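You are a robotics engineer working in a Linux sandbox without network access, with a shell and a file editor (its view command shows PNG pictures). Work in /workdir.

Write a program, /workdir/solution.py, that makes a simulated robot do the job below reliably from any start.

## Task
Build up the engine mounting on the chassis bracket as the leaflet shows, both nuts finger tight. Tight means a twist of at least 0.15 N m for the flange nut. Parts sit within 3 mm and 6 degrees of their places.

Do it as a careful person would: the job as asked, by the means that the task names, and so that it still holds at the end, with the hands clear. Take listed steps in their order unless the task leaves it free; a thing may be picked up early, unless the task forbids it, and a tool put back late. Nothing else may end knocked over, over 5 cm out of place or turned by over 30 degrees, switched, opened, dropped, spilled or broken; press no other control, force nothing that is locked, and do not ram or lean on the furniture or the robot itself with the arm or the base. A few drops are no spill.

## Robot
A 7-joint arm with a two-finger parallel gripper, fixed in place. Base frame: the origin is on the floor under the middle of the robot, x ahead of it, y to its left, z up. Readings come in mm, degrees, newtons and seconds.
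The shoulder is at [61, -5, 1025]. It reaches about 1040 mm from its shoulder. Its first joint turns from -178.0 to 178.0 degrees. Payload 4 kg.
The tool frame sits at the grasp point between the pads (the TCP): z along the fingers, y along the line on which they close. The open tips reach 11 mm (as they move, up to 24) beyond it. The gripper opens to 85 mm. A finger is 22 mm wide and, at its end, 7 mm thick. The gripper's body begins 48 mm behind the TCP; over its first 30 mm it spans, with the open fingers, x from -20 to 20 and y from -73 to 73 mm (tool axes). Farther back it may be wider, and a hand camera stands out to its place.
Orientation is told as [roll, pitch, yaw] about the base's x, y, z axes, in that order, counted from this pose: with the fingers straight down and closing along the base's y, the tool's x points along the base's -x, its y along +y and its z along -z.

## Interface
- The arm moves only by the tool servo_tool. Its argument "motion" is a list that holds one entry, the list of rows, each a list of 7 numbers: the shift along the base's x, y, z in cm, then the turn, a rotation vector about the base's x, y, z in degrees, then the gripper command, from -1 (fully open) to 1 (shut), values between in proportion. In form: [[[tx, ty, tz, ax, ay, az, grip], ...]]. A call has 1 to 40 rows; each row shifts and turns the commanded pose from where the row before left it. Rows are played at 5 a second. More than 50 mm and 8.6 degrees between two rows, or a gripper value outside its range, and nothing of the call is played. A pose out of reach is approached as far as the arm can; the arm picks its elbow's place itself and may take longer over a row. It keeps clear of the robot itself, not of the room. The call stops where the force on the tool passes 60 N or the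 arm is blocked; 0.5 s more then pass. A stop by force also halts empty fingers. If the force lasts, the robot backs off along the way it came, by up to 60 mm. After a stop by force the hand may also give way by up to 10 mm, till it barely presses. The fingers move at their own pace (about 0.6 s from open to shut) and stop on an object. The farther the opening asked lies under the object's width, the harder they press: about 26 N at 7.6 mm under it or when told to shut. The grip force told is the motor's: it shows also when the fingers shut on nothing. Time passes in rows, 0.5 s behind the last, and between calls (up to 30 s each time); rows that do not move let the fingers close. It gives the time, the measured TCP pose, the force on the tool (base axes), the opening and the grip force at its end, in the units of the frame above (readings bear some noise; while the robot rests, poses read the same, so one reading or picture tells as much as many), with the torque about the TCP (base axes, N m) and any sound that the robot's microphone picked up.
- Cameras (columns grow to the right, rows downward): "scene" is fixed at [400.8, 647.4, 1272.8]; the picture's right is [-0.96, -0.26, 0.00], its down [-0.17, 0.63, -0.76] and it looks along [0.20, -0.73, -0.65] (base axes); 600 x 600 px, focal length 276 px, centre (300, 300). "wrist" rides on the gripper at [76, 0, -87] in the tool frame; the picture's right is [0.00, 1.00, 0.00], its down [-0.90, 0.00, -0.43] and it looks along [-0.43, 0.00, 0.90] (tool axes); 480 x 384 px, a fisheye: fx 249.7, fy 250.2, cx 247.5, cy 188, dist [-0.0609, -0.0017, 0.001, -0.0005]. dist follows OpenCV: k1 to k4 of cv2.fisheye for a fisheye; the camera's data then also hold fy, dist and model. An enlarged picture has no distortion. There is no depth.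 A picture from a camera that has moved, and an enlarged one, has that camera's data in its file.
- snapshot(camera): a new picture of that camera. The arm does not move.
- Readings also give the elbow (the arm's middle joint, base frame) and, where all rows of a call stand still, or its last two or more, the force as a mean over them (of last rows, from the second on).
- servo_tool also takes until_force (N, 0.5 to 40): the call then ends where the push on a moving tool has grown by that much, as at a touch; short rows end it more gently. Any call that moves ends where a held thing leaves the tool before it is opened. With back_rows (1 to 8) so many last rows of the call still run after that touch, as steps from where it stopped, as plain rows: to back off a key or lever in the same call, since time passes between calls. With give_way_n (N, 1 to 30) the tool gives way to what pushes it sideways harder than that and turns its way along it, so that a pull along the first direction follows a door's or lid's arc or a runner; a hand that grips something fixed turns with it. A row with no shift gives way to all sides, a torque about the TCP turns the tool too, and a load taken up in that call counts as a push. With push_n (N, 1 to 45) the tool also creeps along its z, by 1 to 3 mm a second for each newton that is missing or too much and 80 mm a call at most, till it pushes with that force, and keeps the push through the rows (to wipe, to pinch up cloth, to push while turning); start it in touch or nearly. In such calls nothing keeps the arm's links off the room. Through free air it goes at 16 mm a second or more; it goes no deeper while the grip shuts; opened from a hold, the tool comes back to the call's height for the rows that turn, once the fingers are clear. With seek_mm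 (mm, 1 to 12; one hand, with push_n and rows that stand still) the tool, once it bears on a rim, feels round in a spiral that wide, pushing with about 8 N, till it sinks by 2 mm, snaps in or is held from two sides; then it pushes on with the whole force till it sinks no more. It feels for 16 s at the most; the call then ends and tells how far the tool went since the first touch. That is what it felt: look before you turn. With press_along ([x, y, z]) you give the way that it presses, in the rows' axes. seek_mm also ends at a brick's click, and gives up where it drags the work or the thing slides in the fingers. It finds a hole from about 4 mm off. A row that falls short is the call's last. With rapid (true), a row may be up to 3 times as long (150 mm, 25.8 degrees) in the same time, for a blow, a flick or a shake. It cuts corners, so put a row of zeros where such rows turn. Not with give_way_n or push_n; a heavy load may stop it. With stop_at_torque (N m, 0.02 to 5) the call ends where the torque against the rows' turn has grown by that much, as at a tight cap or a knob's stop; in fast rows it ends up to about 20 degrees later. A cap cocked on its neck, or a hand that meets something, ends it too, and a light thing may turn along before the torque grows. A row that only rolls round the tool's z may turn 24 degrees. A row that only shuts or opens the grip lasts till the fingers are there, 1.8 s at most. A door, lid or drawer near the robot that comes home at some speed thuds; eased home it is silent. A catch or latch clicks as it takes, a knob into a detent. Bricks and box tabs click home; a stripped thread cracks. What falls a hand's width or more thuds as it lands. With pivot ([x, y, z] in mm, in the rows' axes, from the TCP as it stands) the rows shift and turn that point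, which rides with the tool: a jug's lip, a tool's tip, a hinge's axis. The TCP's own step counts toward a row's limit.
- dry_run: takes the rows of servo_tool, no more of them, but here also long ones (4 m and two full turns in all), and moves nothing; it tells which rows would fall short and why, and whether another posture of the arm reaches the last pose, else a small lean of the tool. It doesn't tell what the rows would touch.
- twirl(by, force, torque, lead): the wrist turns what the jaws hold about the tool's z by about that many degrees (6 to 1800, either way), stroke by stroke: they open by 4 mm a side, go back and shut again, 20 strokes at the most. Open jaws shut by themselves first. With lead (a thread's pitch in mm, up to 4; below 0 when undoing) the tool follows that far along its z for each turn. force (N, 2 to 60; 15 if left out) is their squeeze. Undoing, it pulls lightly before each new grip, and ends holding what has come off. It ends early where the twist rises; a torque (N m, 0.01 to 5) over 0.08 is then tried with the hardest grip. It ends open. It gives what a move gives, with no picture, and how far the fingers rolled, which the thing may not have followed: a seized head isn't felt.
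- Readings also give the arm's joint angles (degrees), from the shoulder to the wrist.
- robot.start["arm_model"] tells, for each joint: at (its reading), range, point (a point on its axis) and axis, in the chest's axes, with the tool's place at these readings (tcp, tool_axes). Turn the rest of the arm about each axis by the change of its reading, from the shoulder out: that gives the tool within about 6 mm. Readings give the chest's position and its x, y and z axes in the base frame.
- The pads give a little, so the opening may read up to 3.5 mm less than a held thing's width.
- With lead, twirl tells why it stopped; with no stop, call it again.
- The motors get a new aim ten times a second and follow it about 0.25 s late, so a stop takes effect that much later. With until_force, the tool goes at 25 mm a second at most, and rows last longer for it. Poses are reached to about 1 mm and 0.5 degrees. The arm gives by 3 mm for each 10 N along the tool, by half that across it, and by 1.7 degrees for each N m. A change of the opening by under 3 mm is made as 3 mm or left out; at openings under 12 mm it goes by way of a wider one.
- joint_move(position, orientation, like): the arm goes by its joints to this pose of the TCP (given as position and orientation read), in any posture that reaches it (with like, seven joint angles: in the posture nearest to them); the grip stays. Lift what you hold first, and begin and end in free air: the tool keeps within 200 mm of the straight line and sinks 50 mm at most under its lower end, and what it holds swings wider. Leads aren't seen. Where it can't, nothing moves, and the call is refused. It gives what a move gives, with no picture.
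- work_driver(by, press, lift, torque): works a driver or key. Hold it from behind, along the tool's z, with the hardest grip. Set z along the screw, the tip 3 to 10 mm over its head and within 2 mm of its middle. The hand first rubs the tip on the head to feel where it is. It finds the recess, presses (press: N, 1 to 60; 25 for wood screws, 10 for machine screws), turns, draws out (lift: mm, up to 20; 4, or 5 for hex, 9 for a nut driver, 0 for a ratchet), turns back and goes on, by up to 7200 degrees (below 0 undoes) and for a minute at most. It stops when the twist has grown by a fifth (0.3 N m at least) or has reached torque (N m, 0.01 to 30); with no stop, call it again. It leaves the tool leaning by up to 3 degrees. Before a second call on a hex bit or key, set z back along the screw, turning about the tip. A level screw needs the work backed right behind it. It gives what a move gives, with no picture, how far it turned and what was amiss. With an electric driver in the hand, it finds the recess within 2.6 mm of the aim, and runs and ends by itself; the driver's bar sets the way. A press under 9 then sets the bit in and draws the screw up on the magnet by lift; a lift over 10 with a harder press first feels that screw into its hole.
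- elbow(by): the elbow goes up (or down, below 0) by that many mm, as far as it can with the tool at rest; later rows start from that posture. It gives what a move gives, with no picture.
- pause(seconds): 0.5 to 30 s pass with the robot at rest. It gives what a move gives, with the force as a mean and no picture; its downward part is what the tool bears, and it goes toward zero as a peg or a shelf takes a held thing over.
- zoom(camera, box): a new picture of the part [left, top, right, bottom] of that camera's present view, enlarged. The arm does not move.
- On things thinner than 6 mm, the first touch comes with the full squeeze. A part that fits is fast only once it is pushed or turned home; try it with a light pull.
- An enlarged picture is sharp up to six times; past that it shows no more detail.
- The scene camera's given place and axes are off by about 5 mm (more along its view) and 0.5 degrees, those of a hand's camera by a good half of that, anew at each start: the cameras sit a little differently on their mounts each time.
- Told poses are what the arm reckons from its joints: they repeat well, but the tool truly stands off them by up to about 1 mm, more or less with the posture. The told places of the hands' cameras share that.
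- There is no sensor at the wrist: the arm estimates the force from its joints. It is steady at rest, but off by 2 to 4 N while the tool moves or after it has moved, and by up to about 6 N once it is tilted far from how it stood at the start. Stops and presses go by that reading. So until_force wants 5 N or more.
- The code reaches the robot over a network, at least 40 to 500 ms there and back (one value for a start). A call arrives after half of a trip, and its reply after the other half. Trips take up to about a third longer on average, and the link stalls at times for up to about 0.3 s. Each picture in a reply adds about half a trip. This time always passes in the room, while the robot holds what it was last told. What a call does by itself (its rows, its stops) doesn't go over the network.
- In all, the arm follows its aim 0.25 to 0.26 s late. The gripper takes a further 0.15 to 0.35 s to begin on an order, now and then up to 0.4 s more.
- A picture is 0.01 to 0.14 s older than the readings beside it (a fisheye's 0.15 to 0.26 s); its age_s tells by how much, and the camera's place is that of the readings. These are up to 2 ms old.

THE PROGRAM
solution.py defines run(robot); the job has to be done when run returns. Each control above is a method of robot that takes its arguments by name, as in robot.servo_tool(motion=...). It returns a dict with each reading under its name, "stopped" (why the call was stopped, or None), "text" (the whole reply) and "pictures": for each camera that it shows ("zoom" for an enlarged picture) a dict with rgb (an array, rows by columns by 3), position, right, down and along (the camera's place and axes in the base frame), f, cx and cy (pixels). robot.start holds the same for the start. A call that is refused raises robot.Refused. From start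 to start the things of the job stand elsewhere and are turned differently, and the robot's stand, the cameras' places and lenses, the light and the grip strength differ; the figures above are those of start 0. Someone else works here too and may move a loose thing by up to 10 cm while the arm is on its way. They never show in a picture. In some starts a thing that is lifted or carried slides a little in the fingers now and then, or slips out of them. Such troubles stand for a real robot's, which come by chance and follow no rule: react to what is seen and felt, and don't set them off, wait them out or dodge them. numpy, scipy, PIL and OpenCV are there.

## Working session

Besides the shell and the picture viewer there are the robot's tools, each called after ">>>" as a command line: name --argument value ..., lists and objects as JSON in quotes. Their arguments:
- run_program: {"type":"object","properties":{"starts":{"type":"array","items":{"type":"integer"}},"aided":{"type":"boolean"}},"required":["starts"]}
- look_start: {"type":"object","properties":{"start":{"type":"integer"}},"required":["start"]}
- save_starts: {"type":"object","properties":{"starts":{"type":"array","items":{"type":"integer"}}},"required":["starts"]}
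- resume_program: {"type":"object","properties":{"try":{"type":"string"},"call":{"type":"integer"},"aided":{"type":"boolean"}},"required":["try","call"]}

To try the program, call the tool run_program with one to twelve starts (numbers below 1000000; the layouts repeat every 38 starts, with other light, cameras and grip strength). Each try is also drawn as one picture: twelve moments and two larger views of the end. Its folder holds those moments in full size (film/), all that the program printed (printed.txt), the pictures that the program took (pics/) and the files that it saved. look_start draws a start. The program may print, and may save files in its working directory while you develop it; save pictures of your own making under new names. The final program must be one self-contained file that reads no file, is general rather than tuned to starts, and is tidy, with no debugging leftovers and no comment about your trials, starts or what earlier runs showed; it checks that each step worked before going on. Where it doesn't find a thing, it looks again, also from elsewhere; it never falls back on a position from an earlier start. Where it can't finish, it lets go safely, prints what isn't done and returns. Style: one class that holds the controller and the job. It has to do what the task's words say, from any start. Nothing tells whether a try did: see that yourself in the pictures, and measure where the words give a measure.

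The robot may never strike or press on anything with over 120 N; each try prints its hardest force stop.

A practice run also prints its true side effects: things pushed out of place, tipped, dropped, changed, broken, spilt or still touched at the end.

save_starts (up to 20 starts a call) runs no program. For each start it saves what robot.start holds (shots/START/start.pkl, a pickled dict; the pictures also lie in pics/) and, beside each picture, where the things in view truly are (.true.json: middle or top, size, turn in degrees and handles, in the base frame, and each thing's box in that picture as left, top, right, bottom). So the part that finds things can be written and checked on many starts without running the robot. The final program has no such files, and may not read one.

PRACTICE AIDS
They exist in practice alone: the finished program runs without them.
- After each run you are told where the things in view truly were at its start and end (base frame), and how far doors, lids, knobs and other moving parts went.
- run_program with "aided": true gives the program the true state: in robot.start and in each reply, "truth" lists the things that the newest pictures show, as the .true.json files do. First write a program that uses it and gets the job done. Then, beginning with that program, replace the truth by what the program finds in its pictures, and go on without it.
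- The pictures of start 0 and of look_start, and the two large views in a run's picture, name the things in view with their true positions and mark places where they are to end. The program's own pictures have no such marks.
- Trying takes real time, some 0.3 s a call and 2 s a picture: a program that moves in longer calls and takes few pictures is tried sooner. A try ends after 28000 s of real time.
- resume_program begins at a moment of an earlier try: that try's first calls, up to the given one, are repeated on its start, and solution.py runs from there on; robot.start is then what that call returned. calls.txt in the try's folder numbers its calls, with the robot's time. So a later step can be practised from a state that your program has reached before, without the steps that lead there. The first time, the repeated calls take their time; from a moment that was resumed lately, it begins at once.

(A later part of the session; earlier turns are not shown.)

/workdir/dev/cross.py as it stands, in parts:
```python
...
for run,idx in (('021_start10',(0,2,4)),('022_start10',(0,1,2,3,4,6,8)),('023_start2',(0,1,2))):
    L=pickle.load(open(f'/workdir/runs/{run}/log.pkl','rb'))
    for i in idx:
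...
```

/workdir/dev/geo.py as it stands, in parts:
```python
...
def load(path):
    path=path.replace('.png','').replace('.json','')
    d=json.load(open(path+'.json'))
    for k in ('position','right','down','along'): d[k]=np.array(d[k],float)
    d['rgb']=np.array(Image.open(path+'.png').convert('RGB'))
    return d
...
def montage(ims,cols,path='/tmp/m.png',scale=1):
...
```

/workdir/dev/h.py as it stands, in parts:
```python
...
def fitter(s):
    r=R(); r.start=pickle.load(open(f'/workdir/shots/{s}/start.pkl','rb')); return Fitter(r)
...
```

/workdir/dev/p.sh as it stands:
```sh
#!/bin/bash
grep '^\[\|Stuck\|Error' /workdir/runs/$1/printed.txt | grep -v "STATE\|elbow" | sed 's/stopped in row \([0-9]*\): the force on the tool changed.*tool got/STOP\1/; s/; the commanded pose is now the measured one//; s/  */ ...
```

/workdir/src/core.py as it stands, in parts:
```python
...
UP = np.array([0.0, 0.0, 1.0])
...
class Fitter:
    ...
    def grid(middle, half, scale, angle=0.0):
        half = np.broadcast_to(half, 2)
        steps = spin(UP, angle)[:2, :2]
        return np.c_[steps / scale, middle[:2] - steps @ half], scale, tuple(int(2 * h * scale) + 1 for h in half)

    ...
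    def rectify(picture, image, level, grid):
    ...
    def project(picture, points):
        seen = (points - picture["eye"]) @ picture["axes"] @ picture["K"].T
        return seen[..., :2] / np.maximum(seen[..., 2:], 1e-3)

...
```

>>> run_program --starts '[14,15,16,17,18,19,0,9]'

```text
start 14: the program ran to its end; ended at 1422 s after 837 calls; force stops 0; side effects: none; picture: runs/029_start14/film.png
truly, at the start (base frame, mm): 
truly, at the end (base frame, mm): cup washer middle [440.0, 317.0, 752.0], turned -95.0 degrees; cup washer middle [439.0, 318.0, 794.0], turned -169.0 degrees; rubber cushion middle [440.0, 317.0, 762.0], turned 30.0 degrees; rubber cushion middle [440.0, 317.0, 784.0], turned 173.0 degrees; cup washer middle [522.0, 235.0, 794.0], turned -80.0 degrees; engine arm middle [481.0, 275.0, 795.0], turned 135.0 degrees; flange nut middle [522.0, 235.0, 805.0], turned -125.0 degrees; flange nut middle [440.0, 317.0, 805.0], turned 162.0 degrees; chassis bracket middle [481.0, 276.0, 764.0], turned -45.0 degrees; tile chip middle [401.0, 405.0, 724.0], turned -3.0 degrees; rusty mount middle [666.0, -30.0, 789.0], turned 45.0 degrees; pebble middle [399.0, 454.0, 724.0], turned -58.0 degrees
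                                                                                                                                                                                                                                                                                                                                                                                                                                                                                                                                                                                                                                                                                                                                                                                                                                                                                                                                                                                                                                                                                                                                                                                                                                                                                                                                                                                                                                                                                                                                                                                                                                                                                                                                                                                                                                                                                                                                                                                                                                                                                                                                                                                                                                                                                                                                                                                                                                                                                                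                                                       
['DROPPED nut [ 248. -175.  105.]', 'DONE']

start 15: the program ran to its end; ended at 1393 s after 751 calls; force stops 0; side effects: none; picture: runs/029_start15/film.png
truly, at the start (base frame, mm): 
truly, at the end (base frame, mm): rubber cushion middle [511.0, 317.0, 762.0], turned -36.0 degrees; cup washer middle [511.0, 317.0, 794.0], turned -161.0 degrees; cup washer middle [511.0, 317.0, 752.0], turned 21.0 degrees; cup washer middle [593.0, 234.0, 794.0], turned 156.0 degrees; engine arm middle [552.0, 275.0, 795.0], turned -45.0 degrees; flange nut middle [511.0, 317.0, 805.0], turned 114.0 degrees; flange nut middle [593.0, 235.0, 805.0], turned 156.0 degrees; chassis bracket middle [552.0, 276.0, 764.0], turned -45.0 degrees; rusty mount middle [737.0, -30.0, 789.0], turned 45.0 degrees; tile chip middle [484.0, 437.0, 724.0], turned -7.0 degrees; pebble middle [470.0, 454.0, 724.0], turned -58.0 degrees
                                                                                                                                                                                                                                                                                                                                                                                                                                                                                                                                                                                                                                                                                                                                                                                                                                                                                                                                                                                                                                                                                                                                                                                                                                                                                                                                                                                                                                            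                                                                                                                                                                                                                                                                                                                                                                                                                                                                                                                                                                                                                                                                                                                                                                                                                                                                                                                                                                                                                                                                                                                                              
['DONE']

start 16: the program ran to its end; ended at 1463 s after 749 calls; force stops 0; side effects: none; picture: runs/029_start16/film.png
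truly, at the start (base frame, mm): 
truly, at the end (base frame, mm): rubber cushion middle [547.0, 353.0, 762.0], turned -131.0 degrees; rubber cushion middle [546.0, 352.0, 784.0], turned -112.0 degrees; cup washer middle [546.0, 353.0, 794.0], turned 165.0 degrees; cup washer middle [546.0, 352.0, 752.0], turned -30.0 degrees; rubber cushion middle [628.0, 270.0, 784.0], turned -110.0 degrees; cup washer middle [628.0, 271.0, 794.0], turned 135.0 degrees; engine arm middle [587.0, 311.0, 795.0], turned -45.0 degrees; flange nut middle [628.0, 270.0, 805.0], turned -159.0 degrees; flange nut middle [546.0, 352.0, 805.0], turned -76.0 degrees; chassis bracket middle [587.0, 311.0, 764.0], turned -45.0 degrees; tile chip middle [507.0, 440.0, 724.0], turned -3.0 degrees; rusty mount middle [772.0, 6.0, 789.0], turned 45.0 degrees; pebble middle [505.0, 489.0, 724.0], turned -58.0 degrees; leaflet middle [855.0, 460.0, 853.0], turned -45.0 degrees
                                                                                                                                                                                                                                                                                                                                                                                                                                                                                                                                                                                                                                                                                                                                                                                                                                                                                                                                                                                                                                                                                                                                                                                                                                                                                                                                                                                                                                                                                          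                                                                                                                                                                                                                                                                                                                                                                                                                                                                                                                                                                                                                                                                                                                                                                                                                                                                                                                                                                                                                                                                                    
['gap 32.0', 'DONE']

start 17: the program ran to its end; ended at 1593 s after 730 calls; force stops 0; side effects: none; picture: runs/029_start17/film.png
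truly, at the start (base frame, mm): 
truly, at the end (base frame, mm): cup washer middle [522.0, 235.0, 752.0], turned 129.0 degrees; rubber cushion middle [440.0, 317.0, 762.0], turned -115.0 degrees; cup washer middle [439.0, 317.0, 794.0], turned -81.0 degrees; cup washer middle [440.0, 317.0, 752.0], turned 150.0 degrees; cup washer middle [521.0, 235.0, 794.0], turned -180.0 degrees; engine arm middle [481.0, 276.0, 795.0], turned -45.0 degrees; flange nut middle [522.0, 234.0, 805.0], turned 85.0 degrees; flange nut middle [440.0, 316.0, 805.0], turned -158.0 degrees; chassis bracket middle [481.0, 275.0, 764.0], turned -45.0 degrees; tile chip middle [401.0, 405.0, 724.0], turned -3.0 degrees; rusty mount middle [666.0, -30.0, 789.0], turned 45.0 degrees; pebble middle [399.0, 454.0, 724.0], turned -58.0 degrees
                                                                                                                                                                                                                                                                                                                                                                                                                                                                                                                                                                                                                                                                                                                                                                                                                                                                                                                                                                                                                                                                                                                                                                                                                                                                                                                                                                                                                                                                                                                                                                                                                             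                                                                                                                                                                                                                                                                                                                                                                                                                                                                                                                                                                                                                                                                                                                                                                                                                                                                                                                                                             
['DONE']

start 18: the program ran to its end; ended at 1354 s after 759 calls; force stops 0; side effects: none; picture: runs/029_start18/film.png
truly, at the start (base frame, mm): 
truly, at the end (base frame, mm): cup washer middle [593.0, 236.0, 752.0], turned -94.0 degrees; rubber cushion middle [510.0, 318.0, 762.0], turned -165.0 degrees; cup washer middle [592.0, 236.0, 794.0], turned 153.0 degrees; cup washer middle [511.0, 317.0, 752.0], turned -112.0 degrees; rubber cushion middle [510.0, 317.0, 784.0], turned 161.0 degrees; cup washer middle [511.0, 318.0, 794.0], turned -92.0 degrees; engine arm middle [551.0, 276.0, 795.0], turned 135.0 degrees; flange nut middle [510.0, 317.0, 805.0], turned 4.0 degrees; flange nut middle [592.0, 235.0, 805.0], turned 144.0 degrees; chassis bracket middle [551.0, 276.0, 764.0], turned -45.0 degrees; tile chip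 middle [471.0, 405.0, 724.0], turned -3.0 degrees; rusty mount middle [737.0, -30.0, 789.0], turned 45.0 degrees; pebble middle [470.0, 454.0, 724.0], turned -58.0 degrees
                                                                                                                                                                                                                                                                                                                                                                                                                                                                                                                                                                                                                                                                                                                                                                                                                                                                                                                                                                                                                                                                                                                                                                                                                                                                                                                                                                                                                                                                                                                                                                                                                                                                                                                                                                                                                                                                                                                                                                                                                                                                                                                                                                                                                                                                                                                   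                                                                                                                                                                                                                                                                       
['DONE']

start 19: the program ran to its end; ended at 1391 s after 754 calls; force stops 0; side effects: none; picture: runs/029_start19/film.png
truly, at the start (base frame, mm): 
truly, at the end (base frame, mm): cup washer middle [485.0, -87.0, 752.0], turned 163.0 degrees; rubber cushion middle [485.0, -86.0, 762.0], turned -164.0 degrees; cup washer middle [485.0, -87.0, 794.0], turned 172.0 degrees; cup washer middle [486.0, -203.0, 752.0], turned 158.0 degrees; cup washer middle [486.0, -203.0, 794.0], turned 106.0 degrees; engine arm middle [486.0, -145.0, 795.0], turned -90.0 degrees; flange nut middle [485.0, -87.0, 805.0], turned 19.0 degrees; flange nut middle [485.0, -203.0, 805.0], turned 97.0 degrees; chassis bracket middle [485.0, -145.0, 764.0], turned -90.0 degrees; tile chip middle [520.0, 3.0, 724.0], turned -48.0 degrees; rusty mount middle [400.0, -492.0, 789.0], turned 0.0 degrees; pebble middle [553.0, 39.0, 724.0], turned -103.0 degrees
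                                                                                                                                                                                                                                                                                                                                                                                                                                                                                                                                                                                                                                                                                                                                                                                                                                                                                                                                                                                                                                                                                                                                                                                                                                                                                                                                                                                                                                                                                                                                                                                                                                                                                                                                                                                                                                                                                                                                                                                                                                                                                                                                                                                                                                                                                                                                                                                                                                                                                                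                                                                                          
['DONE']

start 0: the program ran to its end; ended at 1810 s after 888 calls; force stops 0; side effects: none; picture: runs/029_start0/film.png
truly, at the start (base frame, mm): 
truly, at the end (base frame, mm): cup washer middle [510.0, 246.0, 752.0], turned -121.0 degrees; rubber cushion middle [511.0, 246.0, 762.0], turned 141.0 degrees; cup washer middle [592.0, 164.0, 794.0], turned -179.0 degrees; cup washer middle [510.0, 246.0, 794.0], turned -52.0 degrees; engine arm middle [552.0, 205.0, 795.0], turned -45.0 degrees; flange nut middle [511.0, 246.0, 805.0], turned 143.0 degrees; flange nut middle [593.0, 164.0, 805.0], turned -37.0 degrees; chassis bracket middle [552.0, 205.0, 764.0], turned -45.0 degrees; tile chip middle [471.0, 334.0, 724.0], turned -3.0 degrees; rusty mount middle [737.0, -100.0, 789.0], turned 45.0 degrees; pebble middle [470.0, 383.0, 724.0], turned -58.0 degrees
                                                                                                                                                                                                                                                                                                                                                                                                                                                                                                                                                                                                                                                                                                                                                                                                                                                                                                                                                                                                                                                                                                                                                                                                                                                                                                                                                                                                                                           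                                                                                                                                                                                                                                                                                                                                                                                                                                                                                                                                                                                                                                                                                                                                                                                                                                                                                                                                                                                                                                    
['DROPPED sleeve [96. 16. 76.]', 'DROPPED sleeve [223. -25.  74.]', 'DROPPED cup down [ 174. -167.   69.]', 'DONE']

start 9: the program ran to its end; ended at 1415 s after 780 calls; force stops 0; side effects: none; picture: runs/029_start9/film.png
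truly, at the start (base frame, mm): 
truly, at the end (base frame, mm): cup washer middle [474.0, 281.0, 752.0], turned -129.0 degrees; rubber cushion middle [475.0, 281.0, 784.0], turned -131.0 degrees; cup washer middle [557.0, 200.0, 794.0], turned -141.0 degrees; cup washer middle [558.0, 200.0, 752.0], turned -2.0 degrees; rubber cushion middle [475.0, 281.0, 762.0], turned 165.0 degrees; cup washer middle [474.0, 282.0, 794.0], turned -60.0 degrees; engine arm middle [516.0, 240.0, 795.0], turned -45.0 degrees; flange nut middle [475.0, 281.0, 805.0], turned 25.0 degrees; flange nut middle [557.0, 200.0, 805.0], turned 83.0 degrees; chassis bracket middle [516.0, 240.0, 764.0], turned -45.0 degrees; tile chip middle [436.0, 370.0, 724.0], turned -3.0 degrees; rusty mount middle [701.0, -65.0, 789.0], turned 45.0 degrees; pebble middle [434.0, 419.0, 724.0], turned -58.0 degrees
                                                                                                                                                                                                                                                                                                                                                                                                                                                                                                                                                                                                                                                                                                                                                                                                                                                                                                                                                                                                                                                                                                                                                                                                                                                                                                                                                                                                                                                                                                                                                            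                                                                                                                                                                                                                                                                                                                                                                                                                                                                                                                                                                                                                                                                                                                                                                                                                                                                                                                                                                                           
['DROPPED rubber up [21. 86. 91.]', 'DONE']
```

```bash
cd /workdir; python dev/an.py 029 2>&1 | cut -c1-210
```

```text
== 029_start0 grip 26.5 plans 16 scans 20 bracket ['0.71']
   [300] placing -45.0 lean 5.0
   [304] DROPPED sleeve [96.19 16.3 76.18]
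   [377] placing -45.0 lean 0.19
   [439] plan sleeve [865.81 21.73 719.22] tilt 0.0 reach 806 twist -52 (40, 18, 16)
   [465] placing -15.0 lean 39.8
   [470] DROPPED sleeve [222.69 -24.7 74.18]
   [585] placing 75.0 lean 15.01
   [663] placing 30.0 lean 0.14
   [746] placing 15.0 lean 0.2
   [840] fit47 foot 0.92 shift [ 0.13 -0.2 4.09] turn [ 0.53 0.36 -0. ] w 12.1
   [1159] DROPPED cup down [ 173.89 -167.5 69.08]
   ['DROPPED sleeve [96. 16. 76.]', 'DROPPED sleeve [223. -25. 74.]', 'DROPPED cup down [ 174. -167. 69.]', 'DONE']
   twirl 4.42 None 720.0 | 2.72 None 720.0 | 1.82 T 374.0 | -0.18 T 22.0 | 2.92 None 720.0 | 2.22 None 720.0 | 1.72 T 374.0 | -0.38 T 22.0
== 029_start14 grip 41.2 plans 17 scans 18 bracket ['0.66']
   [288] placing 90.0 lean 0.22
   [337] fit25 rubber up 0.08 shift [ 4.97 -5.66 0.02] turn [0. 0. 0.] w 64.0
   [581] fit51 rubber down 0.47 shift [ 0.37 -0.15 0. ] turn [0. 0. 0.] w 45.2
   [999] DROPPED nut [ 248.19 -174.56 104.77]
   [1030] plan nut [732.61 88.94 732.08] tilt 93.54 reach 674 twist -67 (48, 14, 16)
   [1053] fit81 nut 0.55 shift [-2.31 0.15 -3.02] turn [ 0.79 -0.43 -0. ] w 14.0
   [1053] fit82 nut 0.56 shift [-2.9 -0.06 -1.35] turn [ 1.26 -7.27 0. ] w 14.0
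   [1053] fit83 nut 0.59 shift [ 2.54 0.1 -5.97] turn [ 0.82 -26.81 0. ] w 14.0
   [1107] fit84 nut 0.47 shift [ 0.02 -0.23 0.01] turn [-0.09 -0. 0.33] w 37.2
   [1118] fit85 nut 0.44 shift [-0.72 -0.2 -0.2 ] turn [ 0.25 0. -0.93] w 23.1
   [1121] fit86 nut 0.53 shift [-0.82 0.04 0.42] turn [-0.94 -2.88 -0. ] w 23.1
   [1121] fit88 nut 0.53 shift [-0.82 0.04 0.44] turn [-1.04 -2.92 -0. ] w 23.1
   ['DROPPED nut [ 248. -175. 105.]', 'DONE']
   twirl 3.93 None 720.0 | 1.93 None 720.0 | 2.03 T 400.0 | -0.37 T 0.0 | 2.03 None 720.0 | 2.33 None 720.0 | 2.33 T 339.0 | 0.03 T 1.0
== 029_start15 grip 34.4 plans 13 scans 14 bracket ['0.71']
   [260] placing 75.0 lean 0.2
   [315] placing 15.0 lean 14.9
   [359] plan rubber up [797.5 79.18 720.43] tilt 0.0 reach 745 twist -66 (33, 48, 16)
   [383] placing 30.0 lean 33.1
   twirl 3.42 None 720.0 | 2.32 None 720.0 | 1.62 T 364.0 | -0.08 T 2.0 | 2.72 None 720.0 | 3.12 None 720.0 | 2.12 T 406.0 | -0.28 T 0.0
== 029_start16 grip 23.9 plans 14 scans 15 bracket ['0.64']
   [124] fit0 cup up 0.18 shift [-6.92 2.15 -1.82] turn [0. 0. 0.] w 72.0
   [308] placing -45.0 lean 5.0
   [524] gap 31.83 [1.4, -1.1, 0.2] STOP14
   [1192] plan nut [861.4 239.23 718.89] tilt 0.0 reach 832 twist -17 (33, 21, 16)
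   twirl 2.59 None 720.0 | 2.19 None 720.0 | 0.99 T 380.0 | -0.21 T 21.0 | 1.39 None 720.0 | 1.29 None 720.0 | 1.09 T 344.0 | -0.01 T 2.0
== 029_start17 grip 27.1 plans 14 scans 15 bracket ['0.72']
   [329] placing -15.0 lean 0.14
   [466] fit25 rubber up 0.46 shift [ 0.19 -0.33 -0. ] turn [ 0. -0. 0.] w 44.9
   [468] placing 15.0 lean 0.22
   [541] placing 15.0 lean 0.1
   [850] fit58 cup down 0.05 shift [3.63 7.53 0.02] turn [0. 0. 0.] w 70.5
   twirl 3.22 None 720.0 | 3.82 None 720.0 | 2.32 T 374.0 | -0.18 T 21.0 | 3.12 None 720.0 | 2.62 None 720.0 | 1.82 T 364.0 | -0.28 T 22.0
== 029_start18 grip 24.5 plans 13 scans 14 bracket ['0.72']
   [249] placing -45.0 lean 0.14
   [378] placing 15.0 lean 0.32
   [448] placing -15.0 lean 0.1
   twirl 3.15 None 720.0 | 2.45 None 720.0 | 1.15 T 365.0 | 0.55 T 22.0 | 3.15 None 720.0 | 2.05 None 720.0 | 1.65 T 380.0 | -0.25 T 42.0
== 029_start19 grip 27.2 plans 13 scans 14 bracket ['0.7']
   [316] placing 60.0 lean 0.1
   [452] placing 30.0 lean 0.1
   [658] fit52 rubber down 0.44 shift [-0.39 0.34 0.11] turn [ 0. -0. 0.] w 45.6
   twirl 2.64 None 720.0 | 1.74 None 720.0 | 1.64 T 359.0 | 0.04 T 21.0 | 3.34 None 720.0 | 2.74 None 720.0 | 1.34 T 385.0 | -0.56 T 41.0
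== 029_start9 grip 25.1 plans 14 scans 16 bracket ['0.7']
   [256] placing 45.0 lean 9.8
   [442] DROPPED rubber up [21.39 86.04 91.13]
   [701] fit57 rubber down 0.47 shift [ 0.16 0.05 -0. ] turn [0. 0. 0.] w 46.0
   ['DROPPED rubber up [21. 86. 91.]', 'DONE']
   twirl 2.27 None 720.0 | 3.07 None 720.0 | 1.17 T 374.0 | -0.13 T 22.0 | 3.77 None 720.0 | 3.37 None 720.0 | 1.47 T 365.0 | 0.17 T 21.0
```

```bash
cd /workdir/dev; cat > when.py <<'E'
from h import *
run=sys.argv[1]; spot=np.array([float(a) for a in sys.argv[2:5]])
f=fitter(0); L=pickle.load(open(f'/workdir/runs/{run}/log.pkl','rb'))
ims=[]
for i,pair in enumerate(L['scans']):
    best=None
    for p in pair[0]:
        im,seen=f.rectify(p,p['rgb'],spot[2],f.grid(spot,60,1.3))
        if best is None or seen.sum()>best[0]: best=(seen.sum(),im*seen[...,None])
    if best[0]>0.5*157*157:
        im=best[1].copy(); cv2.putText(im,str(i),(2,14),0,0.5,(0,255,0),1); ims.append(im)
montage(ims,8)
E
python when.py 029_start15 478 420 724; cd ..; dev/p.sh 029_start15 130 | grep "plan\|detect" | head -8
```

```text
[80] detect cup_down(-224,-15)0.96 cup_down(240,-1)0.94 rubber_up(-309,29)0.86 cup_up(161,105)0.84 cup_up(-126,-144)0.84 rubber_up
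[111] detect cup_up(161,105)0.97 nut(210,219)0.76 sleeve(-22,94)0.73
[111] plan cup up [512.4 461.15 720.43] tilt 0.0 reach 651 twist -46 (0, 56, 16)
[178] detect cup_up(-126,-144)0.91 foot(35,-134)0.84 rubber_down(-242,-112)0.76 nut(-158,14)0.72
[178] plan cup up [545.43 82.7 720.43] tilt 0.0 reach 496 twist 60 (0, 56, 16)
[238] detect rubber_up(-309,29)0.89 cup_down(-224,-15)0.93 rubber_down(-242,-112)0.78 sleeve(-22,94)0.86 sleeve(-234,125)0.80 nut(
[238] plan sleeve [636.23 326.24 720.43] tilt 0.0 reach 667 twist 0 (0, 18, 16)
[298] detect rubber_up(-309,29)0.86 cup_down(-224,-15)0.91 nut(-158,13)0.73 sleeve(-235,125)0.71
```

View /tmp/m.png

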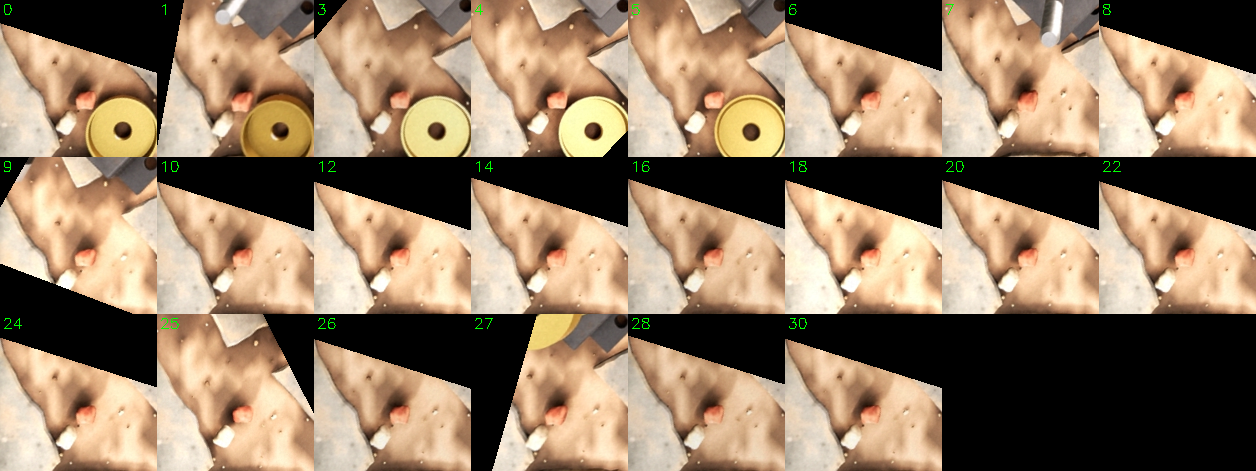

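```bash
cd /workdir; ls pics | head; ls runs/001_start0/pics runs/003_start0/pics runs/004_start3/pics | head -70
```

```text
runs/001_start0/pics:
000_scene.json
000_scene.png
000_wrist.json
000_wrist.png

runs/003_start0/pics:
000_scene.json
000_scene.png
000_wrist.json
000_wrist.png
001_zoom.json
001_zoom.png
002_zoom.json
002_zoom.png
003_zoom.json
003_zoom.png

runs/004_start3/pics:
000_scene.json
000_scene.png
000_wrist.json
000_wrist.png
001_zoom.json
001_zoom.png
002_zoom.json
002_zoom.png
003_zoom.json
003_zoom.png
004_zoom.json
004_zoom.png
005_zoom.json
005_zoom.png
006_zoom.json
006_zoom.png
```

```bash
cd /workdir/dev; cat > leaf.py <<'E'
from h import *
ims=[]
for run in sys.argv[1:]:
    f=fitter(0); L=pickle.load(open(f'/workdir/runs/{run}/log.pkl','rb')); st=L['state']
    # leaflet plane: foot line at n=n0, leaning back
    mid,u,n=st['middle'],st['sideways'],st['inward']
    tiles=[p for pair in L['scans'][2:4] for p in pair[0]]
    c=mid+n*290-u*80+130*UP
    best=min(tiles,key=lambda p:np.linalg.norm(f.project(p,c)-240))
    ims.append(cv2.resize(best['rgb'],(480,480)))
montage(ims,3)
E
python leaf.py 029_start15 029_start19 029_start9; python - <<'E'
import cv2,numpy as np
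ims=[cv2.resize(cv2.imread(f'/workdir/runs/003_start0/pics/00{i}_zoom.png'),(640,640)) for i in (1,2)]
cv2.imwrite('/tmp/n.png',np.hstack(ims))
E
```

```text
(no output)
```

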